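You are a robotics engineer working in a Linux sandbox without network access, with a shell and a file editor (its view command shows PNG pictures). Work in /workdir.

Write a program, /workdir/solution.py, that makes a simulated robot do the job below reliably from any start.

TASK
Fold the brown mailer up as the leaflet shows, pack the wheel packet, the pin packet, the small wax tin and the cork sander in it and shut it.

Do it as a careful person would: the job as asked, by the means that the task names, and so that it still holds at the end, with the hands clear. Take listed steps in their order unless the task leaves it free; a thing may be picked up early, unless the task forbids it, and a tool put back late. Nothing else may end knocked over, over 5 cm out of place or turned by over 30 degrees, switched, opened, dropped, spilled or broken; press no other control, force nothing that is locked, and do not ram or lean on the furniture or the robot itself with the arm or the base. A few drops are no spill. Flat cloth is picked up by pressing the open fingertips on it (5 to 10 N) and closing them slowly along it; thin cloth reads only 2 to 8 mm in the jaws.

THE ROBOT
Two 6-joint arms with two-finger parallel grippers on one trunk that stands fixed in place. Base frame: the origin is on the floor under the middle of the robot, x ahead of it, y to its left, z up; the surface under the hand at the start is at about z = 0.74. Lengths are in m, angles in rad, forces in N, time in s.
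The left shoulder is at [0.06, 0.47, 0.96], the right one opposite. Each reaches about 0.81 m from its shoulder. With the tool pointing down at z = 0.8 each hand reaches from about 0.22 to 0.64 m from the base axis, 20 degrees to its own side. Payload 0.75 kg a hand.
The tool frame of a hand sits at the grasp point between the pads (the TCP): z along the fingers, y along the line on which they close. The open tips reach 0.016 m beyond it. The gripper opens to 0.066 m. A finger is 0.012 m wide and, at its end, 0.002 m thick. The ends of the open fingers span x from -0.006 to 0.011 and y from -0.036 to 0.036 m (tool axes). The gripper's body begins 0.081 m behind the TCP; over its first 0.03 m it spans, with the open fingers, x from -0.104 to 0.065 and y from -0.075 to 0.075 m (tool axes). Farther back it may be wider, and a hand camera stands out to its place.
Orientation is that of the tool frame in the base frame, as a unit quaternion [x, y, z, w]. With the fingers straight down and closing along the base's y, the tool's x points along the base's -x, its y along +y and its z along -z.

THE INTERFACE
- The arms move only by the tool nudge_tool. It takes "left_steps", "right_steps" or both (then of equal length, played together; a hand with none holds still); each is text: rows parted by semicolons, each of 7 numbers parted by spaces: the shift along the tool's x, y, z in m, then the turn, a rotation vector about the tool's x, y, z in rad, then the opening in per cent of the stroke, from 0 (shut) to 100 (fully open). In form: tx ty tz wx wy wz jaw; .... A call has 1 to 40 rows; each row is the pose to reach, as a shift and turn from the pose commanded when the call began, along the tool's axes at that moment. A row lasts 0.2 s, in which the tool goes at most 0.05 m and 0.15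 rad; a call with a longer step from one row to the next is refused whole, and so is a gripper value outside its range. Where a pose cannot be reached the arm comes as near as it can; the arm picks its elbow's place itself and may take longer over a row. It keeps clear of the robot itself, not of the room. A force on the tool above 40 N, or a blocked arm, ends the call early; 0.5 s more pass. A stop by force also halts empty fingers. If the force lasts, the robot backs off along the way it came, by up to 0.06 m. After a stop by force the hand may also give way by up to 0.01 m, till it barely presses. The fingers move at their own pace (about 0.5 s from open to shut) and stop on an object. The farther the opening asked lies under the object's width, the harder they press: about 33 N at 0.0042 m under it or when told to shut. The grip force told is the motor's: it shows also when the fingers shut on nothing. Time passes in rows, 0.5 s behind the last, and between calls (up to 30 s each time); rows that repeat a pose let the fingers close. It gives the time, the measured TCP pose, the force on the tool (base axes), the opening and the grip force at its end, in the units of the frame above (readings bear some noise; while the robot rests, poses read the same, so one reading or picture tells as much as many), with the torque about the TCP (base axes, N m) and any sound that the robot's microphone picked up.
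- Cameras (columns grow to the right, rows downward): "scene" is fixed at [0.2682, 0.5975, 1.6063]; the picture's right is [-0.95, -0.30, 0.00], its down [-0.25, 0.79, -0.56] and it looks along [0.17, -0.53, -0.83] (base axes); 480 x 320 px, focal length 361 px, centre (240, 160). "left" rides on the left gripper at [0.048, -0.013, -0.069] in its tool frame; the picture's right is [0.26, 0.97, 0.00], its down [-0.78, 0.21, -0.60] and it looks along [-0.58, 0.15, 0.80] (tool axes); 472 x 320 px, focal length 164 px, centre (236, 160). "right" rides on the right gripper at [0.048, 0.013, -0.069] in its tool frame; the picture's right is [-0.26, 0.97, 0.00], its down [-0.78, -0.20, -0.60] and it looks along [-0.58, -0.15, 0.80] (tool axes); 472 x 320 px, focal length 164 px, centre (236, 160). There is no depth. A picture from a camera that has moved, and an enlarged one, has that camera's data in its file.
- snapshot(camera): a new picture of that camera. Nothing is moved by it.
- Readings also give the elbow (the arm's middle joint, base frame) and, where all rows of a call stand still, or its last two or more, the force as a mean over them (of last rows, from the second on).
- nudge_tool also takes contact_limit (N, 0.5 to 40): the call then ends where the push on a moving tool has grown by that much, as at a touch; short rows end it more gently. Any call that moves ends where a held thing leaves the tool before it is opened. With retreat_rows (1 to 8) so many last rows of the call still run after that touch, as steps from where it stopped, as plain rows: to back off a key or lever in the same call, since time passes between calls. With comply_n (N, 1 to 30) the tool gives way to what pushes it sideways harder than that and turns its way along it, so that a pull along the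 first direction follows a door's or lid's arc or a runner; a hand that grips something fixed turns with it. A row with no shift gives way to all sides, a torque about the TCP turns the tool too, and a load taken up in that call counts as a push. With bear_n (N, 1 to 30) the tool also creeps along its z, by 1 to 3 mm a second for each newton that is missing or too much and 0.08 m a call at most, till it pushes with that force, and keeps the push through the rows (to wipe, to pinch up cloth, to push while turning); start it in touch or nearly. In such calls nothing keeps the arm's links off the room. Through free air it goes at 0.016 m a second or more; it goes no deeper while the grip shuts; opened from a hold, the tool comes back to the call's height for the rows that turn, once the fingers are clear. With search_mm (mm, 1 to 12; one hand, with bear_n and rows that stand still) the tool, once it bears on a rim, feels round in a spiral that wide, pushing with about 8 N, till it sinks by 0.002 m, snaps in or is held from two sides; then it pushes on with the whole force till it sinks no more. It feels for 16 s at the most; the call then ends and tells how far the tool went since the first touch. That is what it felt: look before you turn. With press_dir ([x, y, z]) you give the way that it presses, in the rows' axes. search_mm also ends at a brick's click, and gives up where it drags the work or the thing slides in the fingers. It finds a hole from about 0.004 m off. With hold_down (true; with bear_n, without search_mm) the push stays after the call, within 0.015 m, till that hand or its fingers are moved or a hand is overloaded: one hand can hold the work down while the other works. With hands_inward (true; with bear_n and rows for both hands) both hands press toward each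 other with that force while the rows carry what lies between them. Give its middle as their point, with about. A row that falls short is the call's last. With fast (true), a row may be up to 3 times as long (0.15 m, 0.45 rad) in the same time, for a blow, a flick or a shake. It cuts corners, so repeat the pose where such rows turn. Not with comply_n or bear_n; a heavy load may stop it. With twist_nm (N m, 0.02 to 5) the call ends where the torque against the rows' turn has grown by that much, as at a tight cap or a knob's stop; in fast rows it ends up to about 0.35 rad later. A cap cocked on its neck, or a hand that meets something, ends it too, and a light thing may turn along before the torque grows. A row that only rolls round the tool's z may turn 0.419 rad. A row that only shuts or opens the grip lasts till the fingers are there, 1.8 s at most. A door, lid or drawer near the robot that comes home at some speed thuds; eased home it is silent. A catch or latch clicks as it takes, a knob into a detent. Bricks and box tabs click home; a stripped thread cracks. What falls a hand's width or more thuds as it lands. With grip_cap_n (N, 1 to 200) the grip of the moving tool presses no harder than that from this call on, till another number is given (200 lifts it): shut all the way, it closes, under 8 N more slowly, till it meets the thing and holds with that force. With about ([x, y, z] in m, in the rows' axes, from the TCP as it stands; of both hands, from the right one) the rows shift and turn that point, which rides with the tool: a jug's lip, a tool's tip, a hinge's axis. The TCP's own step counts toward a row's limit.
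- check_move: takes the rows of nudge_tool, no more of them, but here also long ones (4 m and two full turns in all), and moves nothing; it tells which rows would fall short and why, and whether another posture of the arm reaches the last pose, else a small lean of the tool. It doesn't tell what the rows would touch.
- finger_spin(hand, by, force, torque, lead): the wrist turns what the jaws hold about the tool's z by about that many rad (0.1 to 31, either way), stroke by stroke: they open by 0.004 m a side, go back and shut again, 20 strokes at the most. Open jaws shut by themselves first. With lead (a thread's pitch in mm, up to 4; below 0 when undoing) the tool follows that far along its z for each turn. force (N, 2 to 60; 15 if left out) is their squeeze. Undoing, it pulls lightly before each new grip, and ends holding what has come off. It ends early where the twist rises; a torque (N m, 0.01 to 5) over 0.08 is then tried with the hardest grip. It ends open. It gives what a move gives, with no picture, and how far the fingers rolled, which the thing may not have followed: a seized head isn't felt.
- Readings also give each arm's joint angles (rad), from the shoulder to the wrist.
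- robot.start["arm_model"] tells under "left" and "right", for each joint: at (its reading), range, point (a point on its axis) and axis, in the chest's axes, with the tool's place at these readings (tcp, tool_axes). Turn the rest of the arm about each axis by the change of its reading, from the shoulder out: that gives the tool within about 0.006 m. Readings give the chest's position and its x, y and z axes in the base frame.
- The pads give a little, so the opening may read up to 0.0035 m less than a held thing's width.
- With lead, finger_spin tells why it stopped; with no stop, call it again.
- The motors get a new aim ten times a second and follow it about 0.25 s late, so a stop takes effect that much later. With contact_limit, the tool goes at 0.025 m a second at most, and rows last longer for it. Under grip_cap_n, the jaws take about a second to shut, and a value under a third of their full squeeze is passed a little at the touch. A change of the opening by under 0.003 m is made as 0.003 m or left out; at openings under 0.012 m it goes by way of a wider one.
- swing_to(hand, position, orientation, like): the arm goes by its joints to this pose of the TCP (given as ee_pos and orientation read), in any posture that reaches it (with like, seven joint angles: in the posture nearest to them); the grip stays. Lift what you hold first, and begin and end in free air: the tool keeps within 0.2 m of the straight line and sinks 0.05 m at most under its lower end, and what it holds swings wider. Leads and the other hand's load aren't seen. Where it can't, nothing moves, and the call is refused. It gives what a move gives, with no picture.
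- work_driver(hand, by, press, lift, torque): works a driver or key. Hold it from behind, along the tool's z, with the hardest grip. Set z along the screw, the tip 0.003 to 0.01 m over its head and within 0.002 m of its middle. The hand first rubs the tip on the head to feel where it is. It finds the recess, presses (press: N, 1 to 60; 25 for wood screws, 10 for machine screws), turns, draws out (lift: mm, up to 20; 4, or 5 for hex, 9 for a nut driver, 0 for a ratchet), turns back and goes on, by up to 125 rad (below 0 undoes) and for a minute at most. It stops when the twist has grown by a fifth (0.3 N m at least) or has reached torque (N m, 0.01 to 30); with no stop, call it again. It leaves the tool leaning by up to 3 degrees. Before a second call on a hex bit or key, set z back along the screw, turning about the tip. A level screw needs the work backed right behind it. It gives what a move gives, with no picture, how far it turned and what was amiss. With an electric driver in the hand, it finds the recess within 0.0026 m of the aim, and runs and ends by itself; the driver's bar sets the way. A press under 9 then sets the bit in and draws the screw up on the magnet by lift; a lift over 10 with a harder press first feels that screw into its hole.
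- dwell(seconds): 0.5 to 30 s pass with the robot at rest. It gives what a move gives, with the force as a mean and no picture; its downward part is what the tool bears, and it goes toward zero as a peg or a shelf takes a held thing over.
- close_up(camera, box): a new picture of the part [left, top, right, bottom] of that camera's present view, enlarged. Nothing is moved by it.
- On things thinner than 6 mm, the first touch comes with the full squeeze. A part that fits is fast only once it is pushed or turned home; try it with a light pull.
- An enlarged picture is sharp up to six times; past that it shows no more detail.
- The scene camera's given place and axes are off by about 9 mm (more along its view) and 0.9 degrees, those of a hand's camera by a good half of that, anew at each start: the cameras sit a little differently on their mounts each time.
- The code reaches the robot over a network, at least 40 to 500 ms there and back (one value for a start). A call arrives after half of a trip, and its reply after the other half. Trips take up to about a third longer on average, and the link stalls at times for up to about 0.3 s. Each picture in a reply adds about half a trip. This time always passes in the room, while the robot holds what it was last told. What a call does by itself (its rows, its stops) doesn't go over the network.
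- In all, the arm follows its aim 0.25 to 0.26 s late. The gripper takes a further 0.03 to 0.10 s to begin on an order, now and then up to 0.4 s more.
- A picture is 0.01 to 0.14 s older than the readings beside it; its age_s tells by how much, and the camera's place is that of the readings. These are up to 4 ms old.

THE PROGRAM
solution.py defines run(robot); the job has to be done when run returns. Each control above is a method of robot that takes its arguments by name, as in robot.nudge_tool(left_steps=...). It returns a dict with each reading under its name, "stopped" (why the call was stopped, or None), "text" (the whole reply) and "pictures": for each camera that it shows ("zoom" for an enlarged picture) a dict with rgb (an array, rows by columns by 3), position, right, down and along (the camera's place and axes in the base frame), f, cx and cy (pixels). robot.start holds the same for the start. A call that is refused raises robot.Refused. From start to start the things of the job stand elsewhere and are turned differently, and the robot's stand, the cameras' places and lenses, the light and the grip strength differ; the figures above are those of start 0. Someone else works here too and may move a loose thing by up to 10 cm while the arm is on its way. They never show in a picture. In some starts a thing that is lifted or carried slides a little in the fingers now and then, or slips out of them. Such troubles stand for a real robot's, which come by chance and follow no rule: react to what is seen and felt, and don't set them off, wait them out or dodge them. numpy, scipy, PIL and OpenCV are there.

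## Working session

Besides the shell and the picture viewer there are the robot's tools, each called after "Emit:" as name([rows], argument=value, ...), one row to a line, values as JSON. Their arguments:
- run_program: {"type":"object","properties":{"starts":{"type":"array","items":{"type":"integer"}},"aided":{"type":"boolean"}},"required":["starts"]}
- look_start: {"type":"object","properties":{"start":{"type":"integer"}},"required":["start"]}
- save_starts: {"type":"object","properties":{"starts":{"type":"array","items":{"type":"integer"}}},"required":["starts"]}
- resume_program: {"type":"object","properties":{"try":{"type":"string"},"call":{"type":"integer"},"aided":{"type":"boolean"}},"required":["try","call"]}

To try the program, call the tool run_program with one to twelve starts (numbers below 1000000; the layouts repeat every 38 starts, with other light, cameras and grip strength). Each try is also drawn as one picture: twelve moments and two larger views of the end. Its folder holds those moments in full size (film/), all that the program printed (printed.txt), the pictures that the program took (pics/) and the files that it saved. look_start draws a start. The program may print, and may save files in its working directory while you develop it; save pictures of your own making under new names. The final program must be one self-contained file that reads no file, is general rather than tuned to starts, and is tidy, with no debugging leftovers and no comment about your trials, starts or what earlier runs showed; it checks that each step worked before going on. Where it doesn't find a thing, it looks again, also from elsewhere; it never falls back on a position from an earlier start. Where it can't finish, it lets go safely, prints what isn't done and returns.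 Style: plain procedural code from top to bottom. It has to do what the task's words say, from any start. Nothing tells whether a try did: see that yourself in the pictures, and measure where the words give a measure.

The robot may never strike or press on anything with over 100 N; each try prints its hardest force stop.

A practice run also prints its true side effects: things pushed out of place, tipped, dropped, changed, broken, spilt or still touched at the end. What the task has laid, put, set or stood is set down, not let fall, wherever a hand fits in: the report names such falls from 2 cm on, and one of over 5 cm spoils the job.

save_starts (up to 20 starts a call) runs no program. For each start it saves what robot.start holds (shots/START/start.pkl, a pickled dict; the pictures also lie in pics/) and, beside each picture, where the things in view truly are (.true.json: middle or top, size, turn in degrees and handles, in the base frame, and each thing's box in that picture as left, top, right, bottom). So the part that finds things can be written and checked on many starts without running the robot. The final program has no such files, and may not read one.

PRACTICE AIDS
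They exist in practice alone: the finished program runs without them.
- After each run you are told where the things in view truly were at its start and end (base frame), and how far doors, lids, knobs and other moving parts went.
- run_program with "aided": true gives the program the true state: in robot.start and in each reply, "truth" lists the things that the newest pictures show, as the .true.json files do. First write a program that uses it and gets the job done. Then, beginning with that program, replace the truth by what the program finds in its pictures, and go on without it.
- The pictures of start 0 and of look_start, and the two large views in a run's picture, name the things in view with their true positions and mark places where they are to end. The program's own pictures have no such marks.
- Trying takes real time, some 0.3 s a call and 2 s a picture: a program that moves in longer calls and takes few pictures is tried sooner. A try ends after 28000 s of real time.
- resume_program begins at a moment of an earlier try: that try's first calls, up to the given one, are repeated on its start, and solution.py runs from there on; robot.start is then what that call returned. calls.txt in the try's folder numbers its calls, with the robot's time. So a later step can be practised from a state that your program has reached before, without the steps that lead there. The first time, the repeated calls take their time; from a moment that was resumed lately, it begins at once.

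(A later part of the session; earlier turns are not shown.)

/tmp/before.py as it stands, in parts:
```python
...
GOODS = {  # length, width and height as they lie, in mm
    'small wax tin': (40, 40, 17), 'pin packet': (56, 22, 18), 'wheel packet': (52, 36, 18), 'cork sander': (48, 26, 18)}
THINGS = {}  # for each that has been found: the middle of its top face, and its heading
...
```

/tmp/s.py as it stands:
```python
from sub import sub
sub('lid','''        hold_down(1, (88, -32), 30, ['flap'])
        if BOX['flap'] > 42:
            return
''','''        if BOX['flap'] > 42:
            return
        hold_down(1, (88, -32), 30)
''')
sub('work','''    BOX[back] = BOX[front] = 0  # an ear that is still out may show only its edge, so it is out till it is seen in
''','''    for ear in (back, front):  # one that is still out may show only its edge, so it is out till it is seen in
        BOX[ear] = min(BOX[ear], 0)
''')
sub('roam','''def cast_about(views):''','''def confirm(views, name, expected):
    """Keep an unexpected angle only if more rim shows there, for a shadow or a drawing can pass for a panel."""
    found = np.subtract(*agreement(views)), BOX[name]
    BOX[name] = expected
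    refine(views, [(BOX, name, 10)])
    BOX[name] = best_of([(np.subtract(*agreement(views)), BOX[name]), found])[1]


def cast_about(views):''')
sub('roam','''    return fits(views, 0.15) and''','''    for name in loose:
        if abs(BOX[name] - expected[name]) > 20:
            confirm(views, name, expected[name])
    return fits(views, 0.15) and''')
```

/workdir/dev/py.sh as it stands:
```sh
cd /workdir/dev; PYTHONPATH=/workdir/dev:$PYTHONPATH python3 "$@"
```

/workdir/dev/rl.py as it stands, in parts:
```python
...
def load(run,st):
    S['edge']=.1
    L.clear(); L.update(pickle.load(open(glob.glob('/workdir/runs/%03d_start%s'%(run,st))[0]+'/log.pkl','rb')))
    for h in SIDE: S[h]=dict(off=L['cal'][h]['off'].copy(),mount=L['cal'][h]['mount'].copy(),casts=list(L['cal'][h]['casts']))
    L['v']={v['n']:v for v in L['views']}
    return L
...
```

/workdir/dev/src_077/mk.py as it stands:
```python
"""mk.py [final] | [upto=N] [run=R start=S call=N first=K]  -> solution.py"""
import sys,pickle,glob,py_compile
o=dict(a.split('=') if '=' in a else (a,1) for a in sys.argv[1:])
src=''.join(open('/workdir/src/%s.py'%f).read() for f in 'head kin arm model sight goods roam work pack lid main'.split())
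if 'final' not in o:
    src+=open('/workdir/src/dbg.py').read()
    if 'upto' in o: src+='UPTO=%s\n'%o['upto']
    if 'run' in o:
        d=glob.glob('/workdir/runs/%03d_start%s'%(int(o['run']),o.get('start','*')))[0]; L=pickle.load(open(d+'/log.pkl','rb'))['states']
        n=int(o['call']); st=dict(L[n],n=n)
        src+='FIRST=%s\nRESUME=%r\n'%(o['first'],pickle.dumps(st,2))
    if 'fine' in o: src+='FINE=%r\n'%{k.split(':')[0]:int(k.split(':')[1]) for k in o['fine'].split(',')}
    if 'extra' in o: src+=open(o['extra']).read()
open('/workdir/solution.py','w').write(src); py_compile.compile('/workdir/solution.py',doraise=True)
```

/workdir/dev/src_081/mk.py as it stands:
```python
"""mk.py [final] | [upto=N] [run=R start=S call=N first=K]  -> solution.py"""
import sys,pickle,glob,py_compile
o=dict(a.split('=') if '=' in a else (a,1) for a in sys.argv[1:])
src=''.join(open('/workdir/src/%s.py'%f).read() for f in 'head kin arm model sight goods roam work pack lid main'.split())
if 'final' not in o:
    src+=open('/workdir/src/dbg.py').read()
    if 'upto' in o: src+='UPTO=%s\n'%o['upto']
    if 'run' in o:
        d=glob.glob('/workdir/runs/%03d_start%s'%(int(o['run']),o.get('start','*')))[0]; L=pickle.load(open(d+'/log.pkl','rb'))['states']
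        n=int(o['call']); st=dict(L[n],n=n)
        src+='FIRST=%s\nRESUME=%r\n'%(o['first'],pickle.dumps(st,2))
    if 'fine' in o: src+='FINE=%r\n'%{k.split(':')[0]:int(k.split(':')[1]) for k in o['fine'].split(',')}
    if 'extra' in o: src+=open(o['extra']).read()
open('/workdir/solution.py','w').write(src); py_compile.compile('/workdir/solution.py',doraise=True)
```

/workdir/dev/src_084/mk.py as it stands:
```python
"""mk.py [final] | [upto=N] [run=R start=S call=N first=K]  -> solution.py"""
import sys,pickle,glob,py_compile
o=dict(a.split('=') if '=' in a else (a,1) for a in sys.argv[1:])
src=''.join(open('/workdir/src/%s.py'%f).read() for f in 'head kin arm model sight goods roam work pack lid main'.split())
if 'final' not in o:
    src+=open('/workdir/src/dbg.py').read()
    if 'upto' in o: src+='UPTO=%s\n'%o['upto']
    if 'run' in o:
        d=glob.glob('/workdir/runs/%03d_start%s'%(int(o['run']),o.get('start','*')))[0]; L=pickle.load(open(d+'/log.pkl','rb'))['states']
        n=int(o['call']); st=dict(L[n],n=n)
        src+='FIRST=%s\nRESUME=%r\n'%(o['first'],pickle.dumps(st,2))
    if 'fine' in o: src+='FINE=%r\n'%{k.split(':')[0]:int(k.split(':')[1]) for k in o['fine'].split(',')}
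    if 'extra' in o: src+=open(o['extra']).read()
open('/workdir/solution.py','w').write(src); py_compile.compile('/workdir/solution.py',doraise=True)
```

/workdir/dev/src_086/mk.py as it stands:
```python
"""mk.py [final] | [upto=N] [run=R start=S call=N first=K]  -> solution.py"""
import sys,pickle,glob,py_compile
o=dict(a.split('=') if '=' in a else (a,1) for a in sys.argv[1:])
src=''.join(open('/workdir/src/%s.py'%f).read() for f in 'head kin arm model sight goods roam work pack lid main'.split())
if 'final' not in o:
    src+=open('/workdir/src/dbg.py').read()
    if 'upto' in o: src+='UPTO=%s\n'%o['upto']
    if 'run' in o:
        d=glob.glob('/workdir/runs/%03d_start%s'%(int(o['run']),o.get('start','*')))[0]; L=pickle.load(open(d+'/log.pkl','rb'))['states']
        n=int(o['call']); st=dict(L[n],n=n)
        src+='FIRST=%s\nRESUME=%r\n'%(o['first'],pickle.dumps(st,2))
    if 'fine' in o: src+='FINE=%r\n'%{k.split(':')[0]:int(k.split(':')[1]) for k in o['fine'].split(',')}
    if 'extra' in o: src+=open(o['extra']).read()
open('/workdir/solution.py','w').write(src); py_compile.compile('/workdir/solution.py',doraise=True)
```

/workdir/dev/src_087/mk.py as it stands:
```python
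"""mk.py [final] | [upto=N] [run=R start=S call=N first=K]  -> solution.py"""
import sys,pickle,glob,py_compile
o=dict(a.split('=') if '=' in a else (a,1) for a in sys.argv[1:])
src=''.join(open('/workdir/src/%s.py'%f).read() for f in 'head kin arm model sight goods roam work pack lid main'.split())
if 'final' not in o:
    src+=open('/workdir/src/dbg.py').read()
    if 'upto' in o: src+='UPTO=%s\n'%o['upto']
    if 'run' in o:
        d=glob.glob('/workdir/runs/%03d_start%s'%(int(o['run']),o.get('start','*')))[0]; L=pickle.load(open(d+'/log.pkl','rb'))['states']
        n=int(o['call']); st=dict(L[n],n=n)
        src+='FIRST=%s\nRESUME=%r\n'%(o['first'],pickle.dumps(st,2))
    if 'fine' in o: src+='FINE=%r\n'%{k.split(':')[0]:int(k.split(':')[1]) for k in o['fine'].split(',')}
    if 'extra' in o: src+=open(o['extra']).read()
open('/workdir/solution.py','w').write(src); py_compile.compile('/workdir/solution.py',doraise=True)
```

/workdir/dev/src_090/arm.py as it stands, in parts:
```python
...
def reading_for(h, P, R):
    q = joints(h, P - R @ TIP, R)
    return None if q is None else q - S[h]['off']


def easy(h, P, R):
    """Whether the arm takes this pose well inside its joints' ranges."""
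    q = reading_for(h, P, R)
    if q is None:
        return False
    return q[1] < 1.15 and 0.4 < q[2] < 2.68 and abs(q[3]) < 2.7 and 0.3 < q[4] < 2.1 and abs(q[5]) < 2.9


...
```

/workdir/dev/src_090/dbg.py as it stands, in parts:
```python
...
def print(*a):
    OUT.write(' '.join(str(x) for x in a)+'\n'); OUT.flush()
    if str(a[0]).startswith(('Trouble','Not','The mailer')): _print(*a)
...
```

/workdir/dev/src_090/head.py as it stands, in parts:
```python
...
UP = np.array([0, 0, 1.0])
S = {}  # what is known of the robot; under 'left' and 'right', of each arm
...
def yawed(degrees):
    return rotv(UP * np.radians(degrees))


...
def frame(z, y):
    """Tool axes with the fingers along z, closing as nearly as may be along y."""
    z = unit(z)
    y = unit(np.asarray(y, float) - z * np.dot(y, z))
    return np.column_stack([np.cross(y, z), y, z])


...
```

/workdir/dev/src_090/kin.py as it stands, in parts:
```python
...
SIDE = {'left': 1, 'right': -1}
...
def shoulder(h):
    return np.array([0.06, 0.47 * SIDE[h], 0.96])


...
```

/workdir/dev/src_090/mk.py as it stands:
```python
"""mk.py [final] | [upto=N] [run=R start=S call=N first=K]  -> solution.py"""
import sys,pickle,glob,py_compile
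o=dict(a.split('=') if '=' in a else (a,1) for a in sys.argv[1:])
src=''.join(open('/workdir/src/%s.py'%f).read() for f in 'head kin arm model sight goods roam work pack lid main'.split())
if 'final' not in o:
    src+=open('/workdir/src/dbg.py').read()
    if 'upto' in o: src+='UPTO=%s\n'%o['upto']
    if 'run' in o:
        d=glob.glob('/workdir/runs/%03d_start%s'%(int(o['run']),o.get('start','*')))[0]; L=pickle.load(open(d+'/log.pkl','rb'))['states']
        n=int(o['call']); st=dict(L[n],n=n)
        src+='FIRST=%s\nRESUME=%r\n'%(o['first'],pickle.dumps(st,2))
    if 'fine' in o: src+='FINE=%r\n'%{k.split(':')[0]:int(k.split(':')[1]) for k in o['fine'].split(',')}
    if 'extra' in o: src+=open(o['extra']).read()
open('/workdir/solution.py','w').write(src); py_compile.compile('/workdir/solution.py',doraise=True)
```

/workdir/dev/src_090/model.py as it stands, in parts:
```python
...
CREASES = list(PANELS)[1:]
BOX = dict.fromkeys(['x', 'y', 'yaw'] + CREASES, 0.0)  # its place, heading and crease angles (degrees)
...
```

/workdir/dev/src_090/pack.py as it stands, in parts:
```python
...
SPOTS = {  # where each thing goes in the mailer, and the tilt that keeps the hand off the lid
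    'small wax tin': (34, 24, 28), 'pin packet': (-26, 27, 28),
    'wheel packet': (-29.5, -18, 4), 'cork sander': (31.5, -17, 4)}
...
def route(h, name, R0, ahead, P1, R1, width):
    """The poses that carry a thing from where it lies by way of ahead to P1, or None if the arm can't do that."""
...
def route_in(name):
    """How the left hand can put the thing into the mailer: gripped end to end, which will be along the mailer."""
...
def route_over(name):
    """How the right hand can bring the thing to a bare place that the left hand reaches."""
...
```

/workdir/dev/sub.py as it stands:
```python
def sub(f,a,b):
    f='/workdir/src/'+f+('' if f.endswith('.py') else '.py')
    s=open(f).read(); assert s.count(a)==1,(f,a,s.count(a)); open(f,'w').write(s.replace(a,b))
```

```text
start 1031: the program ran to its end; ended at 2453 s after 1243 calls; force stops 0; side effects: none; picture: runs/090_start1031/film.png
truly, at the start (base frame, m): brown mailer middle [0.366, 0.113, 0.741], turned -123.0 degrees; wheel packet middle [0.474, -0.147, 0.765], turned -8.0 degrees; brown mailer inside top [0.369, 0.11, 0.743], turned -123.0 degrees; pin packet middle [0.47, -0.219, 0.765], turned 5.0 degrees; small wax tin middle [0.38, -0.144, 0.765], turned -92.0 degrees; cork sander middle [0.378, -0.216, 0.765], turned -14.0 degrees; brown mailer front wall middle [0.294, 0.159, 0.741], turned to 0.0 degrees (shut 90.0, open 0.0); brown mailer right outer wall middle [0.3, 0.009, 0.741], turned to -0.0 degrees (shut 90.0, open 0.0); brown mailer back wall middle [0.438, 0.066, 0.741], turned to -0.0 degrees (shut 90.0, open 0.0); brown mailer right front ear middle [0.233, 0.061, 0.741], turned to -0.0 degrees (shut 90.0, open 0.0); brown mailer right wall top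 middle [0.282, -0.018, 0.741], turned to 0.0 degrees (shut 90.0, open 0.0); brown mailer right back ear middle [0.374, -0.03, 0.741], turned to 0.0 degrees (shut 90.0, open 0.0); brown mailer right inner wall middle [0.265, -0.044, 0.741], turned to 0.0 degrees (shut 90.0, open 0.0); brown mailer left outer wall middle [0.432, 0.216, 0.741], turned to -0.0 degrees (shut 90.0, open 0.0); brown mailer left front ear middle [0.357, 0.255, 0.741], turned to -0.0 degrees (shut 90.0, open 0.0); goods board middle [0.425, -0.18, 0.748], turned -92.0 degrees
truly, at the end (base frame, m): goods board middle [0.425, -0.18, 0.748], turned -92.0 degrees; brown mailer left wall top middle [0.407, 0.323, 0.799], turned to 92.4 degrees (shut 90.0, open 0.0); brown mailer left outer wall middle [0.406, 0.326, 0.771], turned to 89.5 degrees (shut 90.0, open 0.0); brown mailer left inner wall middle [0.407, 0.319, 0.771], turned to 86.9 degrees (shut 90.0, open 0.0); brown mailer lid middle [0.413, 0.233, 0.797], turned to 91.4 degrees (shut 90.0, open 0.0); brown mailer front wall middle [0.355, 0.23, 0.77], turned to 89.3 degrees (shut 90.0, open 0.0); brown mailer back wall middle [0.468, 0.236, 0.771], turned to 91.0 degrees (shut 90.0, open 0.0)
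truly, parts that move: brown mailer front wall turns from 90 (shut) to 0 (open) degrees: 0 at the start, -0.4 to 155.7 on the way, 89.3 at the end; brown mailer right outer wall turns from 90 (shut) to 0 (open) degrees: -0 at the start, -2.6 to 90.4 on the way, 89.5 at the end; brown mailer back wall turns from 90 (shut) to 0 (open) degrees: -0 at the start, -0.2 to 154.9 on the way, 91 at the end; brown mailer right front ear turns from 90 (shut) to 0 (open) degrees: -0 at the start, -55.9 to 122.2 on the way, 89.5 at the end; brown mailer right wall top turns from 90 (shut) to 0 (open) degrees: 0 at the start, -0.5 to 99.3 on the way, 94 at the end; brown mailer right back ear turns from 90 (shut) to 0 (open) degrees: 0 at the start, -25.1 to 155.4 on the way, 89.5 at the end; brown mailer right inner wall turns from 90 (shut) to 0 (open) degrees: 0 at the start, 0 to 110 on the way, 85.3 at the end; brown mailer left outer wall turns from 90 (shut) to 0 (open) degrees: -0 at the start, -0 to 90.4 on the way, 89.5 at the end
The mailer is folded, packed and shut.

start 1032: the program ran to its end; ended at 2162 s after 1141 calls; force stops 0; side effects: none; picture: runs/090_start1032/film.png
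truly, at the start (base frame, m): brown mailer middle [0.368, 0.283, 0.741], turned -81.0 degrees; wheel packet middle [0.338, -0.078, 0.765], turned 104.0 degrees; brown mailer inside top [0.372, 0.284, 0.743], turned -81.0 degrees; pin packet middle [0.407, -0.055, 0.765], turned 117.0 degrees; small wax tin middle [0.371, -0.166, 0.765], turned 20.0 degrees; cork sander middle [0.439, -0.141, 0.765], turned 98.0 degrees; goods board middle [0.387, -0.111, 0.748], turned 20.0 degrees; brown mailer right inner wall middle [0.397, 0.099, 0.741], turned to 0.0 degrees (shut 90.0, open 0.0); brown mailer back wall middle [0.453, 0.297, 0.741], turned to -0.0 degrees (shut 90.0, open 0.0); brown mailer front wall middle [0.284, 0.27, 0.741], turned to 0.0 degrees (shut 90.0, open 0.0); brown mailer right wall top middle [0.393, 0.13, 0.741], turned to 0.0 degrees (shut 90.0, open 0.0); brown mailer left outer wall middle [0.349, 0.404, 0.741], turned to -0.0 degrees (shut 90.0, open 0.0); brown mailer left back ear middle [0.434, 0.41, 0.741], turned to 0.0 degrees (shut 90.0, open 0.0); brown mailer right outer wall middle [0.387, 0.162, 0.741], turned to -0.0 degrees (shut 90.0, open 0.0); brown mailer right back ear middle [0.469, 0.183, 0.741], turned to 0.0 degrees (shut 90.0, open 0.0); brown mailer lid middle [0.536, 0.31, 0.741], turned to -0.0 degrees (shut 90.0, open 0.0)
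truly, at the end (base frame, m): goods board middle [0.387, -0.111, 0.748], turned 20.0 degrees; brown mailer left wall top middle [0.399, 0.311, 0.799], turned to 92.9 degrees (shut 90.0, open 0.0); brown mailer left outer wall middle [0.399, 0.314, 0.771], turned to 89.5 degrees (shut 90.0, open 0.0); brown mailer left inner wall middle [0.4, 0.307, 0.771], turned to 86.4 degrees (shut 90.0, open 0.0); brown mailer lid middle [0.407, 0.221, 0.797], turned to 91.3 degrees (shut 90.0, open 0.0); brown mailer front wall middle [0.35, 0.216, 0.77], turned to 89.3 degrees (shut 90.0, open 0.0); brown mailer tuck flap middle [0.353, 0.216, 0.769], turned to 88.2 degrees (shut 90.0, open 0.0); brown mailer back wall middle [0.463, 0.225, 0.771], turned to 91.1 degrees (shut 90.0, open 0.0)
truly, parts that move: brown mailer right inner wall turns from 90 (shut) to 0 (open) degrees: 0 at the start, -0.1 to 110.2 on the way, 84.6 at the end; brown mailer back wall turns from 90 (shut) to 0 (open) degrees: -0 at the start, -0.1 to 153.6 on the way, 91.1 at the end; brown mailer front wall turns from 90 (shut) to 0 (open) degrees: 0 at the start, 0 to 155.5 on the way, 89.3 at the end; brown mailer right wall top turns from 90 (shut) to 0 (open) degrees: 0 at the start, -0.5 to 99.1 on the way, 94.6 at the end; brown mailer left outer wall turns from 90 (shut) to 0 (open) degrees: -0 at the start, -0.1 to 90.4 on the way, 89.5 at the end; brown mailer left back ear turns from 90 (shut) to 0 (open) degrees: 0 at the start, -55.7 to 146 on the way, 89.5 at the end; brown mailer right outer wall turns from 90 (shut) to 0 (open) degrees: -0 at the start, -4.6 to 90.4 on the way, 89.6 at the end; brown mailer right back ear turns from 90 (shut) to 0 (open) degrees: 0 at the start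, -22 to 157 on the way, 89.5 at the end
The mailer is folded, packed and shut.

start 1033: the program ran to its end; ended at 2248 s after 1156 calls; force stops 0; side effects: none; picture: runs/090_start1033/film.png
truly, at the start (base frame, m): brown mailer middle [0.469, 0.289, 0.741], turned -88.0 degrees; wheel packet middle [0.523, -0.006, 0.765], turned -6.0 degrees; brown mailer inside top [0.473, 0.289, 0.743], turned -88.0 degrees; pin packet middle [0.521, -0.078, 0.765], turned 7.0 degrees; small wax tin middle [0.429, -0.006, 0.765], turned -90.0 degrees; cork sander middle [0.429, -0.078, 0.765], turned -12.0 degrees; goods board middle [0.475, -0.04, 0.748], turned -90.0 degrees; brown mailer right front ear middle [0.39, 0.171, 0.741], turned to -0.0 degrees (shut 90.0, open 0.0); brown mailer front wall middle [0.384, 0.286, 0.741], turned to 0.0 degrees (shut 90.0, open 0.0); brown mailer right outer wall middle [0.474, 0.167, 0.741], turned to -0.0 degrees (shut 90.0, open 0.0); brown mailer right inner wall middle [0.477, 0.103, 0.741], turned to 0.0 degrees (shut 90.0, open 0.0); brown mailer right wall top middle [0.476, 0.134, 0.741], turned to 0.0 degrees (shut 90.0, open 0.0); brown mailer left front ear middle [0.38, 0.4, 0.741], turned to -0.0 degrees (shut 90.0, open 0.0); brown mailer right back ear middle [0.558, 0.178, 0.741], turned to 0.0 degrees (shut 90.0, open 0.0); brown mailer back wall middle [0.555, 0.293, 0.741], turned to -0.0 degrees (shut 90.0, open 0.0); brown mailer left outer wall middle [0.464, 0.412, 0.741], turned to -0.0 degrees (shut 90.0, open 0.0)
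truly, at the end (base frame, m): brown mailer left wall top middle [0.409, 0.311, 0.799], turned to 92.6 degrees (shut 90.0, open 0.0); brown mailer left outer wall middle [0.408, 0.315, 0.771], turned to 89.5 degrees (shut 90.0, open 0.0); brown mailer left inner wall middle [0.409, 0.308, 0.771], turned to 86.7 degrees (shut 90.0, open 0.0); brown mailer left lid wing middle [0.41, 0.303, 0.776], turned to 90.5 degrees (shut 90.0, open 0.0); goods board middle [0.475, -0.04, 0.748], turned -90.0 degrees; brown mailer lid middle [0.416, 0.222, 0.797], turned to 91.4 degrees (shut 90.0, open 0.0); brown mailer front wall middle [0.358, 0.217, 0.77], turned to 89.3 degrees (shut 90.0, open 0.0); brown mailer back wall middle [0.471, 0.225, 0.771], turned to 91.0 degrees (shut 90.0, open 0.0)
truly, parts that move: brown mailer right front ear turns from 90 (shut) to 0 (open) degrees: -0 at the start, -28.6 to 116.5 on the way, 89.5 at the end; brown mailer front wall turns from 90 (shut) to 0 (open) degrees: 0 at the start, -0.4 to 156.2 on the way, 89.3 at the end; brown mailer right outer wall turns from 90 (shut) to 0 (open) degrees: -0 at the start, -2.8 to 90.4 on the way, 89.6 at the end; brown mailer right inner wall turns from 90 (shut) to 0 (open) degrees: 0 at the start, 0 to 110 on the way, 84.5 at the end; brown mailer right wall top turns from 90 (shut) to 0 (open) degrees: 0 at the start, -0.7 to 99.2 on the way, 94.7 at the end; brown mailer left front ear turns from 90 (shut) to 0 (open) degrees: -0 at the start, -56.9 to 149.5 on the way, 89.5 at the end; brown mailer right back ear turns from 90 (shut) to 0 (open) degrees: 0 at the start, -23.1 to 154.8 on the way, 89.5 at the end; brown mailer back wall turns from 90 (shut) to 0 (open) degrees: -0 at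 the start, -0.5 to 154 on the way, 91 at the end
The mailer is folded, packed and shut.

start 1034: the program ran to its end; ended at 2277 s after 1160 calls; force stops 0; side effects: none; picture: runs/090_start1034/film.png
truly, at the start (base frame, m): brown mailer middle [0.44, 0.243, 0.741], turned -92.0 degrees; wheel packet middle [0.41, -0.087, 0.765], turned 116.0 degrees; brown mailer inside top [0.444, 0.243, 0.743], turned -92.0 degrees; pin packet middle [0.473, -0.051, 0.765], turned 129.0 degrees; small wax tin middle [0.46, -0.167, 0.765], turned 32.0 degrees; cork sander middle [0.521, -0.129, 0.765], turned 110.0 degrees; brown mailer front wall middle [0.355, 0.246, 0.741], turned to 0.0 degrees (shut 90.0, open 0.0); brown mailer right front ear middle [0.352, 0.131, 0.741], turned to -0.0 degrees (shut 90.0, open 0.0); goods board middle [0.465, -0.11, 0.748], turned 32.0 degrees; brown mailer right outer wall middle [0.436, 0.121, 0.741], turned to -0.0 degrees (shut 90.0, open 0.0); brown mailer right wall top middle [0.435, 0.089, 0.741], turned to 0.0 degrees (shut 90.0, open 0.0); brown mailer right inner wall middle [0.434, 0.057, 0.741], turned to 0.0 degrees (shut 90.0, open 0.0); brown mailer left front ear middle [0.359, 0.361, 0.741], turned to -0.0 degrees (shut 90.0, open 0.0); brown mailer back wall middle [0.526, 0.241, 0.741], turned to -0.0 degrees (shut 90.0, open 0.0); brown mailer right back ear middle [0.521, 0.126, 0.741], turned to 0.0 degrees (shut 90.0, open 0.0); brown mailer left outer wall middle [0.444, 0.366, 0.741], turned to -0.0 degrees (shut 90.0, open 0.0)
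truly, at the end (base frame, m): brown mailer left wall top middle [0.42, 0.316, 0.799], turned to 93.0 degrees (shut 90.0, open 0.0); goods board middle [0.465, -0.11, 0.748], turned 32.0 degrees; brown mailer left outer wall middle [0.419, 0.319, 0.771], turned to 89.5 degrees (shut 90.0, open 0.0); brown mailer left inner wall middle [0.42, 0.312, 0.771], turned to 86.3 degrees (shut 90.0, open 0.0); brown mailer left lid wing middle [0.421, 0.308, 0.776], turned to 91.1 degrees (shut 90.0, open 0.0); brown mailer lid middle [0.43, 0.226, 0.797], turned to 91.4 degrees (shut 90.0, open 0.0); brown mailer front wall middle [0.373, 0.22, 0.77], turned to 89.3 degrees (shut 90.0, open 0.0); brown mailer back wall middle [0.485, 0.232, 0.771], turned to 91.0 degrees (shut 90.0, open 0.0)
truly, parts that move: brown mailer front wall turns from 90 (shut) to 0 (open) degrees: 0 at the start, 0 to 156.1 on the way, 89.3 at the end; brown mailer right front ear turns from 90 (shut) to 0 (open) degrees: -0 at the start, -57.1 to 117.5 on the way, 89.5 at the end; brown mailer right outer wall turns from 90 (shut) to 0 (open) degrees: -0 at the start, -3.9 to 90.4 on the way, 89.5 at the end; brown mailer right wall top turns from 90 (shut) to 0 (open) degrees: 0 at the start, -0.6 to 98.4 on the way, 93.7 at the end; brown mailer right inner wall turns from 90 (shut) to 0 (open) degrees: 0 at the start, 0 to 111.6 on the way, 85.6 at the end; brown mailer left front ear turns from 90 (shut) to 0 (open) degrees: -0 at the start, -56.3 to 148.2 on the way, 89.5 at the end; brown mailer back wall turns from 90 (shut) to 0 (open) degrees: -0 at the start, -0.2 to 153.9 on the way, 91 at the end; brown mailer right back ear turns from 90 (shut) to 0 (open) degrees: 0 at the start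, -23 to 156.6 on the way, 89.5 at the end
The mailer is folded, packed and shut.

start 1035: the program ran to its end; ended at 1711 s after 770 calls; force stops 0; side effects: none; picture: runs/090_start1035/film.png
truly, at the start (base frame, m): brown mailer middle [0.399, 0.287, 0.741], turned -67.0 degrees; wheel packet middle [0.457, -0.064, 0.765], turned 101.0 degrees; brown mailer inside top [0.403, 0.288, 0.743], turned -67.0 degrees; pin packet middle [0.526, -0.045, 0.765], turned 114.0 degrees; small wax tin middle [0.484, -0.154, 0.765], turned 17.0 degrees; cork sander middle [0.553, -0.133, 0.765], turned 95.0 degrees; brown mailer right front ear middle [0.368, 0.148, 0.741], turned to -0.0 degrees (shut 90.0, open 0.0); brown mailer front wall middle [0.321, 0.253, 0.741], turned to 0.0 degrees (shut 90.0, open 0.0); goods board middle [0.503, -0.1, 0.748], turned 17.0 degrees; brown mailer right outer wall middle [0.448, 0.174, 0.741], turned to -0.0 degrees (shut 90.0, open 0.0); brown mailer right wall top middle [0.461, 0.145, 0.741], turned to 0.0 degrees (shut 90.0, open 0.0); brown mailer right inner wall middle [0.473, 0.115, 0.741], turned to 0.0 degrees (shut 90.0, open 0.0); brown mailer left front ear middle [0.276, 0.359, 0.741], turned to -0.0 degrees (shut 90.0, open 0.0); brown mailer right back ear middle [0.522, 0.215, 0.741], turned to 0.0 degrees (shut 90.0, open 0.0); brown mailer back wall middle [0.478, 0.321, 0.741], turned to -0.0 degrees (shut 90.0, open 0.0); brown mailer left outer wall middle [0.351, 0.399, 0.741], turned to -0.0 degrees (shut 90.0, open 0.0)
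truly, at the end (base frame, m): brown mailer middle [0.391, 0.343, 0.742], turned 75.0 degrees; wheel packet middle [0.457, -0.064, 0.765], turned 101.0 degrees; brown mailer inside top [0.387, 0.344, 0.743], turned 75.0 degrees; pin packet middle [0.526, -0.045, 0.765], turned 114.0 degrees; small wax tin middle [0.484, -0.154, 0.765], turned 17.0 degrees; cork sander middle [0.553, -0.133, 0.765], turned 95.0 degrees; brown mailer right lid wing middle [0.362, 0.457, 0.855], turned to 0.7 degrees (shut 90.0, open 0.0); brown mailer tuck flap middle [0.336, 0.357, 0.935], turned to 0.0 degrees (shut 90.0, open 0.0); brown mailer right wall top middle [0.414, 0.43, 0.8], turned to 88.3 degrees (shut 90.0, open 0.0); brown mailer lid middle [0.336, 0.357, 0.854], turned to 0.6 degrees (shut 90.0, open 0.0); brown mailer right outer wall middle [0.415, 0.433, 0.771], turned to 89.5 degrees (shut 90.0, open 0.0); brown mailer back wall middle [0.336, 0.357, 0.771], turned to 89.5 degrees (shut 90.0, open 0.0); brown mailer left lid wing middle [0.309, 0.257, 0.855], turned to 0.0 degrees (shut 90.0, open 0.0); brown mailer front wall middle [0.446, 0.328, 0.77], turned to 89.5 degrees (shut 90.0, open 0.0); goods board middle [0.503, -0.1, 0.748], turned 17.0 degrees; brown mailer left wall top middle [0.368, 0.256, 0.799], turned to 94.9 degrees (shut 90.0, open 0.0)
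truly, parts that move: brown mailer right front ear turns from 90 (shut) to 0 (open) degrees: -0 at the start, -29.2 to 115.6 on the way, 89.5 at the end; brown mailer front wall turns from 90 (shut) to 0 (open) degrees: 0 at the start, 0 to 156 on the way, 89.5 at the end; brown mailer right outer wall turns from 90 (shut) to 0 (open) degrees: -0 at the start, -4.2 to 90.4 on the way, 89.5 at the end; brown mailer right wall top turns from 90 (shut) to 0 (open) degrees: 0 at the start, -0.6 to 98.5 on the way, 88.3 at the end; brown mailer right inner wall turns from 90 (shut) to 0 (open) degrees: 0 at the start, 0 to 104.8 on the way, 91 at the end; brown mailer left front ear turns from 90 (shut) to 0 (open) degrees: -0 at the start, -56.3 to 149.2 on the way, 89.5 at the end; brown mailer right back ear turns from 90 (shut) to 0 (open) degrees: 0 at the start, -24.7 to 154 on the way, 89.5 at the end; brown mailer back wall turns from 90 (shut) to 0 (open) degrees: -0 at the start, -0 to 154.5 on the way, 89.5 at the end
Trouble: the right arm cannot reach [ 0.498 -0.156  0.812]
Trouble: the right arm cannot reach [ 0.498 -0.156  0.812]
Trouble: the right arm cannot reach [ 0.498 -0.156  0.812]
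Trouble: the right arm cannot reach [ 0.498 -0.156  0.812]
Trouble: the right arm cannot reach [ 0.499 -0.156  0.812]
Not done: pack the small wax tin; pack the pin packet; pack the wheel packet; pack the cork sander; bring the mailer back; fold the right wing; turn the mailer back; fold the left wing; fold the flap; shut the lid
```

```bash
cd /workdir
ls dev/*.py | xargs -n1 basename | tr '\n' ' '; ls shots | wc -l; ls shots/9 shots/9/pics; python3 -c "
import json;d=json.load(open('shots/9/pics/000_scene.true.json'));print(str(d)[:600])"; cat src/kin.py src/head.py | grep -v '^$' | sed -n 1,120p
```

```text
arm.py base.py clear.py dbg.py ends.py exp.py exp_ears.py exp_full.py exp_walls.py exp_wrap.py exp_wrap2.py exp_wrap3.py exph.py feas.py final_086.py final_090.py flatfit.py fold2.py gd.py gev.py goods.py gset.py head.py kin.py ld.py lid.py lint.py matplotlib_free.py mock.py model.py moved.py moves.py plot.py pr.py refit.py rl.py seq.py sheet.py sight.py sq.py station.py steps.py sub.py t.py tableedge.py top.py view.py vl.py 38
shots/9:
pics
start.pkl

shots/9/pics:
000_left.json
000_left.png
000_left.true.json
000_right.json
000_right.png
000_right.true.json
000_scene.json
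000_scene.png
000_scene.true.json
{'time_s': 0.0, 'things': [{'name': 'brown mailer', 'centre': [0.399, 0.287, 0.741], 'size': [0.186, 0.113, 0.003], 'yaw': -67.0, 'tilt': 0, 'foot_top_z': [0.74, 0.743], 'box': [242, 159, 313, 232]}, {'name': 'wheel packet', 'centre': [0.457, -0.064, 0.765], 'size': [0.052, 0.036, 0.018], 'yaw': 101.0, 'tilt': 0, 'foot_top_z': [0.756, 0.774], 'box': [339, 101, 360, 120]}, {'name': 'brown mailer inside', 'top': [0.403, 0.288, 0.743], 'size': [0.142, 0.086], 'yaw': -67.0}, {'name': 'pin packet', 'centre': [0.526, -0.045, 0.765], 'size': [0.056, 0.022, 0.018], 'yaw': 114.0, 'tilt': 0, 'foot_top_z
# ---------------------------------------------------------------- the arms
SIDE = {'left': 1, 'right': -1}
OTHER = {'left': 'right', 'right': 'left'}
UPPER, FORE, HAND = 0.3059, 0.2999, 0.1999  # the lengths of the links
BEND = 0.1962  # the upper arm's crook
TIP = np.array([0.0025, 0, 0.016])  # the middle between the fingertips, in tool axes
STIFF = np.array([250.0, 265, 227, 30, 100, 30])  # of the joints, in N m per rad
STROKE = 0.066
def shoulder(h):
    return np.array([0.06, 0.47 * SIDE[h], 0.96])
def joints(h, p, R):
    """Joint angles (six) for a TCP pose, or None when the wrist is out of reach."""
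    w = p - HAND * R[:, 2] - shoulder(h)
    d = np.linalg.norm(w)
    if not 0.1 < d < UPPER + FORE - 0.001:
        return None
    az = np.arctan2(w[1], w[0])
    line = np.arctan2(np.hypot(w[0], w[1]), w[2])
    upper = line - np.arccos((UPPER ** 2 + d * d - FORE ** 2) / (2 * UPPER * d))
    fore = line + np.arccos((FORE ** 2 + d * d - UPPER ** 2) / (2 * FORE * d))
    M = (rotv([0, 0, az]) @ rotv([0, fore, 0])).T @ R
    roll, pitch, spin = np.arctan2(M[1, 2], M[0, 2]), np.arccos(np.clip(M[2, 2], -1, 1)), np.arctan2(M[2, 1], -M[2, 0])
    k = -SIDE[h]
    return np.array([k * az, upper - BEND, fore - upper + BEND, k * roll, pitch, k * spin])
def pose_of(h, q):
    """The TCP's place and axes for six joint angles."""
    k = -SIDE[h]
    A = rotv([0, 0, k * q[0]])
    F = A @ rotv([0, q[1] + q[2], 0])
    R = F @ rotv([0, 0, k * q[3]]) @ rotv([0, q[4], 0]) @ rotv([0, 0, k * q[5]])
    return shoulder(h) + UPPER * (A @ rotv([0, q[1] + BEND, 0]))[:, 2] + FORE * F[:, 2] + HAND * R[:, 2], R
def jacobian(h, q):
    """Rows: TCP shift and turn (base axes) for a turn of each joint."""
    p, R = pose_of(h, q)
    J = np.zeros((6, 6))
    for j in range(6):
        p1, R1 = pose_of(h, q + 1e-6 * np.eye(6)[j])
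        M = R1 @ R.T
        J[:, j] = np.r_[p1 - p, M[2, 1], M[0, 2], M[1, 0]] / 1e-6
    return J
def weight(q):
    """Gravity's moment on the shoulder, in kg m."""
    return 0.741 * np.sin(q[1] + BEND) + 0.453 * np.sin(q[1] + q[2]) + 0.09 * np.sin(q[1] + q[2] + q[4] * np.cos(q[3]))
"""Fold the roll-end mailer, pack the four goods in it and shut it.
Both arms are first calibrated on the flat blank. From then on a model of the mailer is fitted to the left hand's
pictures after each move. The left hand folds; the right one holds the mailer down and fetches the goods.
"""
import re
from itertools import product
import cv2
import numpy as np
from scipy.ndimage import map_coordinates
from scipy.spatial import cKDTree
from scipy.spatial.transform import Rotation as Rot
UP = np.array([0, 0, 1.0])
S = {}  # what is known of the robot; under 'left' and 'right', of each arm
class Trouble(Exception):
    """A step did not go as planned."""
def unit(v):
    v = np.asarray(v, float)
    return v / np.linalg.norm(v)
def rotv(v):
    return cv2.Rodrigues(np.asarray(v, float).reshape(3, 1))[0]
def yawed(degrees):
    return rotv(UP * np.radians(degrees))
def turn_of(R):
    return Rot.from_matrix(R).as_rotvec()
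def frame(z, y):
    """Tool axes with the fingers along z, closing as nearly as may be along y."""
    z = unit(z)
    y = unit(np.asarray(y, float) - z * np.dot(y, z))
    return np.column_stack([np.cross(y, z), y, z])
def leaning(way, tilt):
    """The direction that is tilted from straight down toward a level way."""
    return unit(np.asarray(way) * [1, 1, 0]) * np.sin(np.radians(tilt)) - UP * np.cos(np.radians(tilt))
def best_of(scored):
    return max(scored, key=lambda item: item[0])
def stages(table, n):
    """The rows of a table from its second on, with n steps from each to the next."""
    table = np.array(table, float)
    return [a + (b - a) * k / n for a, b in zip(table, table[1:]) for k in range(1, n + 1)]
```

```bash
cd /workdir && cat > dev/reach.py <<'E'
"""reach.py N : planning test of the goods' grips over all layouts, with random calibration errors and moved things"""
from rl import *
import json,sys
from multiprocessing import Pool
G=route.__globals__
LAY={}
for k in range(38):
    T={}
    for c in('scene','left','right'):
        for t in json.load(open(glob.glob('/workdir/shots/%d/pics/000_%s.true.json'%(k,c))[0]))['things']: T[t['name']]=t
    LAY[k]=T
def setup(rng):
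    for h in SIDE:
        off=rng.normal(0,1,6)*[.012,.008,.008,.05,.02,.035]
        S[h]=dict(off=off,jaw=66)
        P=np.array([0.33,0.58,0.98]) if h=='left' else np.array([0.35,-0.35,0.95])
        S[h]['q']=S[h]['want']=reading_for(h,P,frame(-UP,np.cross(UP,P-shoulder(h))))
    BOX.update(dict.fromkeys(CREASES,89.5)); BOX.update(x=.39,y=.34,yaw=75,lid=0,flap=0,wingL=0,wingR=0)
G['gaze']=lambda *a:[1]
def bs(views,middle,radii):
    b=CUR['board']; d=(middle-b['centre'])@yawed(b['yaw']); s=np.array(b['size'][:2])/2
    return float(np.linalg.norm(np.maximum(np.abs(d[:2])-s,0))>max(radii))
G['bare_share']=bs; CUR={}
def one(a):
    k,seed,move=a; rng=np.random.default_rng(seed*100+k); setup(rng); THINGS.clear(); T=LAY[k]; CUR['board']=T['goods board']; out=[]
    for n in SPOTS:
        if n not in T: continue
        c=np.array(T[n]['centre'])+UP*GOODS[n][2]/2000+np.r_[rng.normal(0,.003,2),0]
        if move:
            a=rng.uniform(0,6.28); c+=np.array([np.cos(a),np.sin(a),0])*rng.uniform(.03,.1)
        THINGS.clear(); THINGS[n]=c,T[n]['yaw']+rng.normal(0,2)+(rng.uniform(-20,20) if move else 0)
        w=route_in(n); h='left'
        if not w: w=route_over(n); h='right'
        if not w: out.append((k,seed,n,'none',np.round(c,3))); continue
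        (P,R,_),(P1,R1,_)=w[0][0],w[0][-1]
        q=reading_for(h,P-R[:,2]*.05,R); q1=reading_for(h,P1-R1[:,2]*.08,R1)
        lean=np.degrees(np.arccos(-R[2,2]))
        if q is None or q1 is None: out.append((k,seed,n,'unreachable',h))
        elif not easy(h,P-R[:,2]*.05,R): out.append((k,seed,n,'uneasy',h,np.round(q,2)))
        elif not easy(h,P1-R1[:,2]*.08,R1): out.append((k,seed,n,'uneasy1',h,np.round(q1,2)))
        else: out.append((k,seed,n,'ok',h,round(lean)))
    return out
if __name__=='__main__':
    from collections import Counter
    for move in (0,1):
        with Pool(2) as p: R=sum(p.map(one,[(k,s,move) for k in range(38) for s in range(int(sys.argv[1]))],4),[])
        print(move,Counter(r[3] for r in R),Counter((r[4],r[5]) for r in R if r[3]=='ok'))
        print(Counter((r[0],r[2][:5],r[3]) for r in R if r[3]!='ok').most_common(25))
        for r in [r for r in R if r[3]=='none'][:12]: print('  ',r,'%.3f'%np.hypot(*(r[4]-shoulder('right'))[:2]))
E
time dev/py.sh reach.py 3
```

```text
multiprocessing.pool.RemoteTraceback: 
"""
Traceback (most recent call last):
  File "/workdir/dev/reach.py", line 25, in one
    k,seed,move=a; rng=np.random.default_rng(seed*100+k); setup(rng); THINGS.clear(); T=LAY[k]; CUR['board']=T['goods board']; out=[]
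                                                                                                             ~^^^^^^^^^^^^^^^
KeyError: 'goods board'
"""

The above exception was the direct cause of the following exception:

Traceback (most recent call last):
  File "/workdir/dev/reach.py", line 46, in <module>
    with Pool(2) as p: R=sum(p.map(one,[(k,s,move) for k in range(38) for s in range(int(sys.argv[1]))],4),[])
                             ~~~~~^^^^^^^^^^^^^^^^^^^^^^^^^^^^^^^^^^^^^^^^^^^^^^^^^^^^^^^^^^^^^^^^^^^^^^^^
KeyError: 'goods board'

real	0m5.298s
user	0m9.919s
sys	0m0.121s
```

```bash
cd /workdir && python3 - <<'E'
s=open('dev/reach.py').read()
s=s.replace("def setup(rng):","""REF=LAY[9]
for k,T in LAY.items():
    n=next((n for n in('goods board','wheel packet','pin packet','cork sander','small wax tin') if n in T),None)
    if n is None: T.update({m:REF[m] for m in list(SPOTS)+['goods board']}); print('layout',k,'shows no goods'); continue
    d=T[n]['yaw']-REF[n]['yaw']
    for m in list(SPOTS)+['goods board']:
        T.setdefault(m,dict(centre=np.array(T[n]['centre'])+yawed(d)@(np.array(REF[m]['centre'])-REF[n]['centre']),yaw=REF[m]['yaw']+d,size=REF[m]['size']))
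def setup(rng):""")
open('dev/reach.py','w').write(s)
E
time dev/py.sh reach.py 3
```

```text
Traceback (most recent call last):
  File "/workdir/dev/reach.py", line 16, in <module>
    d=T[n]['yaw']-REF[n]['yaw']
                  ~~~^^^
KeyError: 'goods board'

real	0m0.525s
user	0m0.616s
sys	0m0.082s
```

```bash
cd /workdir && sed -i "s/^REF=LAY\[9\]/REF=next(T for T in LAY.values() if all(m in T for m in list(SPOTS)+['goods board']))/" dev/reach.py && time dev/py.sh reach.py 3
```

```text
0 Counter({'ok': 455, 'uneasy': 1}) Counter({('right', 10): 392, ('left', 28): 40, ('right', 20): 12, ('left', 4): 8, ('right', 30): 3})
[((8, 'small', 'uneasy'), 1)]
1 Counter({'ok': 451, 'none': 4, 'uneasy': 1}) Counter({('right', 10): 352, ('left', 28): 53, ('right', 20): 25, ('left', 4): 15, ('right', 30): 6})
[((16, 'cork ', 'none'), 2), ((6, 'cork ', 'uneasy'), 1), ((9, 'pin p', 'none'), 1), ((26, 'pin p', 'none'), 1)]
   (9, 2, 'pin packet', 'none', array([0.57, 0.  , 0.77])) 0.699
   (16, 0, 'cork sander', 'none', array([0.55, 0.02, 0.77])) 0.694
   (16, 2, 'cork sander', 'none', array([ 0.56, -0.01,  0.77])) 0.677
   (26, 2, 'pin packet', 'none', array([ 0.61, -0.06,  0.77])) 0.685
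real	0m16.051s
user	0m30.987s
sys	0m0.127s
```

```bash
cd /workdir && python3 - <<'E'
s=open('dev/reach.py').read()
s=s.replace("        w=route_in(n)","        if 'tin' in n: THINGS[n]=c,0\n        w=route_in(n)")
s=s.replace("[.012,.008,.008,.05,.02,.035]","[.016,.014,.014,.06,.03,.05]")
open('dev/reach.py','w').write(s)
E
grep -h " CAL" runs/08[0-9]*/out.txt | sed 's/.*\] \[//; s/\]//' | python3 -c "
import sys,numpy as np
A=np.array([[float(x) for x in l.split()] for l in sys.stdin]); print(len(A),np.radians(A.mean(0)).round(3),np.radians(A.std(0)).round(3))"
dev/py.sh reach.py 6 | cut -c1-700
cat > /tmp/s.py <<'E'
from sub import sub
sub('pack','''    if not all(easy(h, *point) for point in points):
''','''    if not all(easy(h, *point) for point in [(P0 - R0[:, 2] * 0.05, R0), *points, (P1 - R1[:, 2] * 0.08, R1)]):
''')
sub('pack','''    tilts, closings, leans, askews = (10, 20, 0, 30), ''','''    tilts, closings, leans, askews = (10, 20, 0, 30, 40), ''')
E
dev/py.sh /tmp/s.py;  dev/py.sh reach.py 6 | cut -c1-700
```

```text
38 [-0.     0.002 -0.001 -0.003  0.001  0.   ] [0.016 0.005 0.007 0.036 0.022 0.036]
0 Counter({'ok': 912}) Counter({('right', 10): 739, ('left', 28): 81, ('right', 20): 70, ('left', 4): 13, ('right', 30): 9})
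[]
1 Counter({'ok': 903, 'none': 7, 'uneasy': 2}) Counter({('right', 10): 683, ('right', 20): 87, ('left', 28): 86, ('left', 4): 28, ('right', 30): 19})
[((9, 'cork ', 'none'), 2), ((6, 'cork ', 'uneasy'), 1), ((7, 'wheel', 'none'), 1), ((9, 'pin p', 'none'), 1), ((16, 'cork ', 'none'), 1), ((26, 'pin p', 'none'), 1), ((26, 'wheel', 'none'), 1), ((33, 'wheel', 'uneasy'), 1)]
   (7, 3, 'wheel packet', 'none', array([0.53, 0.06, 0.77])) 0.713
   (9, 2, 'pin packet', 'none', array([0.57, 0.  , 0.77])) 0.699
   (9, 3, 'cork sander', 'none', array([ 0.64, -0.1 ,  0.77])) 0.687
   (9, 4, 'cork sander', 'none', array([ 0.61, -0.19,  0.77])) 0.613
   (16, 0, 'cork sander', 'none', array([0.55, 0.02, 0.77])) 0.694
   (26, 2, 'pin packet', 'none', array([ 0.61, -0.06,  0.77])) 0.685
   (26, 4, 'wheel packet', 'none', array([0.5 , 0.05, 0.77])) 0.681
0 Counter({'ok': 912}) Counter({('right', 10): 739, ('left', 28): 81, ('right', 20): 70, ('left', 4): 13, ('right', 30): 9})
[]
1 Counter({'ok': 907, 'none': 5}) Counter({('right', 10): 684, ('right', 20): 88, ('left', 28): 86, ('left', 4): 28, ('right', 30): 19, ('right', 40): 2})
[((9, 'cork ', 'none'), 2), ((7, 'wheel', 'none'), 1), ((16, 'cork ', 'none'), 1), ((26, 'pin p', 'none'), 1)]
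   (7, 3, 'wheel packet', 'none', array([0.53, 0.06, 0.77])) 0.713
   (9, 3, 'cork sander', 'none', array([ 0.64, -0.1 ,  0.77])) 0.687
   (9, 4, 'cork sander', 'none', array([ 0.61, -0.19,  0.77])) 0.613
   (16, 0, 'cork sander', 'none', array([0.55, 0.02, 0.77])) 0.694
   (26, 2, 'pin packet', 'none', array([ 0.61, -0.06,  0.77])) 0.685
```

```bash
cd /workdir && cat > /tmp/x.py <<'E'

_ro=route_over
def route_over(name):
    global bare_share
    b0=bare_share; log=[]
    def bare_share(v,m,r): x=b0(v,m,r); log.append('%.2f'%x); return x
    w=_ro(name); bare_share=b0
    print('#%d OVER'%N[0],name,THINGS[name],' '.join(log),w and (w[0][0][1][:,2].round(2).tolist(),w[0][-1][0].round(3).tolist(),w[1]))
    return w
E
python3 src/mk.py upto=15 extra=/tmp/x.py
```

```text
(no output)
```

Emit:
run_program(starts=[1035], aided=true)

```text
start 1035: the program ran to its end; ended at 2144 s after 1026 calls; force stops 0; side effects: none; picture: runs/091_start1035/film.png
truly, at the start (base frame, m): brown mailer middle [0.399, 0.287, 0.741], turned -67.0 degrees; wheel packet middle [0.457, -0.064, 0.765], turned 101.0 degrees; brown mailer inside top [0.403, 0.288, 0.743], turned -67.0 degrees; pin packet middle [0.526, -0.045, 0.765], turned 114.0 degrees; small wax tin middle [0.484, -0.154, 0.765], turned 17.0 degrees; cork sander middle [0.553, -0.133, 0.765], turned 95.0 degrees; brown mailer right front ear middle [0.368, 0.148, 0.741], turned to -0.0 degrees (shut 90.0, open 0.0); brown mailer front wall middle [0.321, 0.253, 0.741], turned to 0.0 degrees (shut 90.0, open 0.0); goods board middle [0.503, -0.1, 0.748], turned 17.0 degrees; brown mailer right outer wall middle [0.448, 0.174, 0.741], turned to -0.0 degrees (shut 90.0, open 0.0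); brown mailer right wall top middle [0.461, 0.145, 0.741], turned to 0.0 degrees (shut 90.0, open 0.0); brown mailer right inner wall middle [0.473, 0.115, 0.741], turned to 0.0 degrees (shut 90.0, open 0.0); brown mailer left front ear middle [0.276, 0.359, 0.741], turned to -0.0 degrees (shut 90.0, open 0.0); brown mailer right back ear middle [0.522, 0.215, 0.741], turned to 0.0 degrees (shut 90.0, open 0.0); brown mailer back wall middle [0.478, 0.321, 0.741], turned to -0.0 degrees (shut 90.0, open 0.0); brown mailer left outer wall middle [0.351, 0.399, 0.741], turned to -0.0 degrees (shut 90.0, open 0.0)
truly, at the end (base frame, m): brown mailer middle [0.389, 0.342, 0.741], turned 76.0 degrees; wheel packet middle [0.399, 0.309, 0.752], turned 75.0 degrees; brown mailer inside top [0.385, 0.343, 0.743], turned 76.0 degrees; pin packet middle [0.359, 0.322, 0.752], turned 76.0 degrees; small wax tin middle [0.373, 0.378, 0.752], turned 53.0 degrees; cork sander middle [0.41, 0.369, 0.752], turned 76.0 degrees; brown mailer right lid wing middle [0.36, 0.456, 0.855], turned to 0.5 degrees (shut 90.0, open 0.0); brown mailer tuck flap middle [0.334, 0.356, 0.935], turned to 0.0 degrees (shut 90.0, open 0.0); brown mailer right wall top middle [0.411, 0.429, 0.8], turned to 87.1 degrees (shut 90.0, open 0.0); brown mailer lid middle [0.334, 0.356, 0.854], turned to 0.4 degrees (shut 90.0, open 0.0); brown mailer right outer wall middle [0.412, 0.432, 0.771], turned to 89.5 degrees (shut 90.0, open 0.0); brown mailer right inner wall middle [0.411, 0.425, 0.771], turned to 92.2 degrees (shut 90.0, open 0.0); brown mailer back wall middle [0.334, 0.356, 0.771], turned to 89.5 degrees (shut 90.0, open 0.0); brown mailer left lid wing middle [0.309, 0.256, 0.855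], turned to -0.1 degrees (shut 90.0, open 0.0); brown mailer front wall middle [0.444, 0.328, 0.77], turned to 90.1 degrees (shut 90.0, open 0.0); goods board middle [0.503, -0.1, 0.748], turned 17.0 degrees
truly, parts that move: brown mailer right front ear turns from 90 (shut) to 0 (open) degrees: -0 at the start, -28.5 to 118.6 on the way, 89.5 at the end; brown mailer front wall turns from 90 (shut) to 0 (open) degrees: 0 at the start, 0 to 155.8 on the way, 90.1 at the end; brown mailer right outer wall turns from 90 (shut) to 0 (open) degrees: -0 at the start, -3.5 to 90.4 on the way, 89.5 at the end; brown mailer right wall top turns from 90 (shut) to 0 (open) degrees: 0 at the start, -0.6 to 98.5 on the way, 87.1 at the end; brown mailer right inner wall turns from 90 (shut) to 0 (open) degrees: 0 at the start, 0 to 110.5 on the way, 92.2 at the end; brown mailer left front ear turns from 90 (shut) to 0 (open) degrees: -0 at the start, -56 to 148 on the way, 89.5 at the end; brown mailer right back ear turns from 90 (shut) to 0 (open) degrees: 0 at the start, -24.2 to 155.8 on the way, 89.5 at the end; brown mailer back wall turns from 90 (shut) to 0 (open) degrees: -0 at the start, -0.5 to 154 on the way, 89.5 at the end
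The mailer is folded, packed and shut.
```

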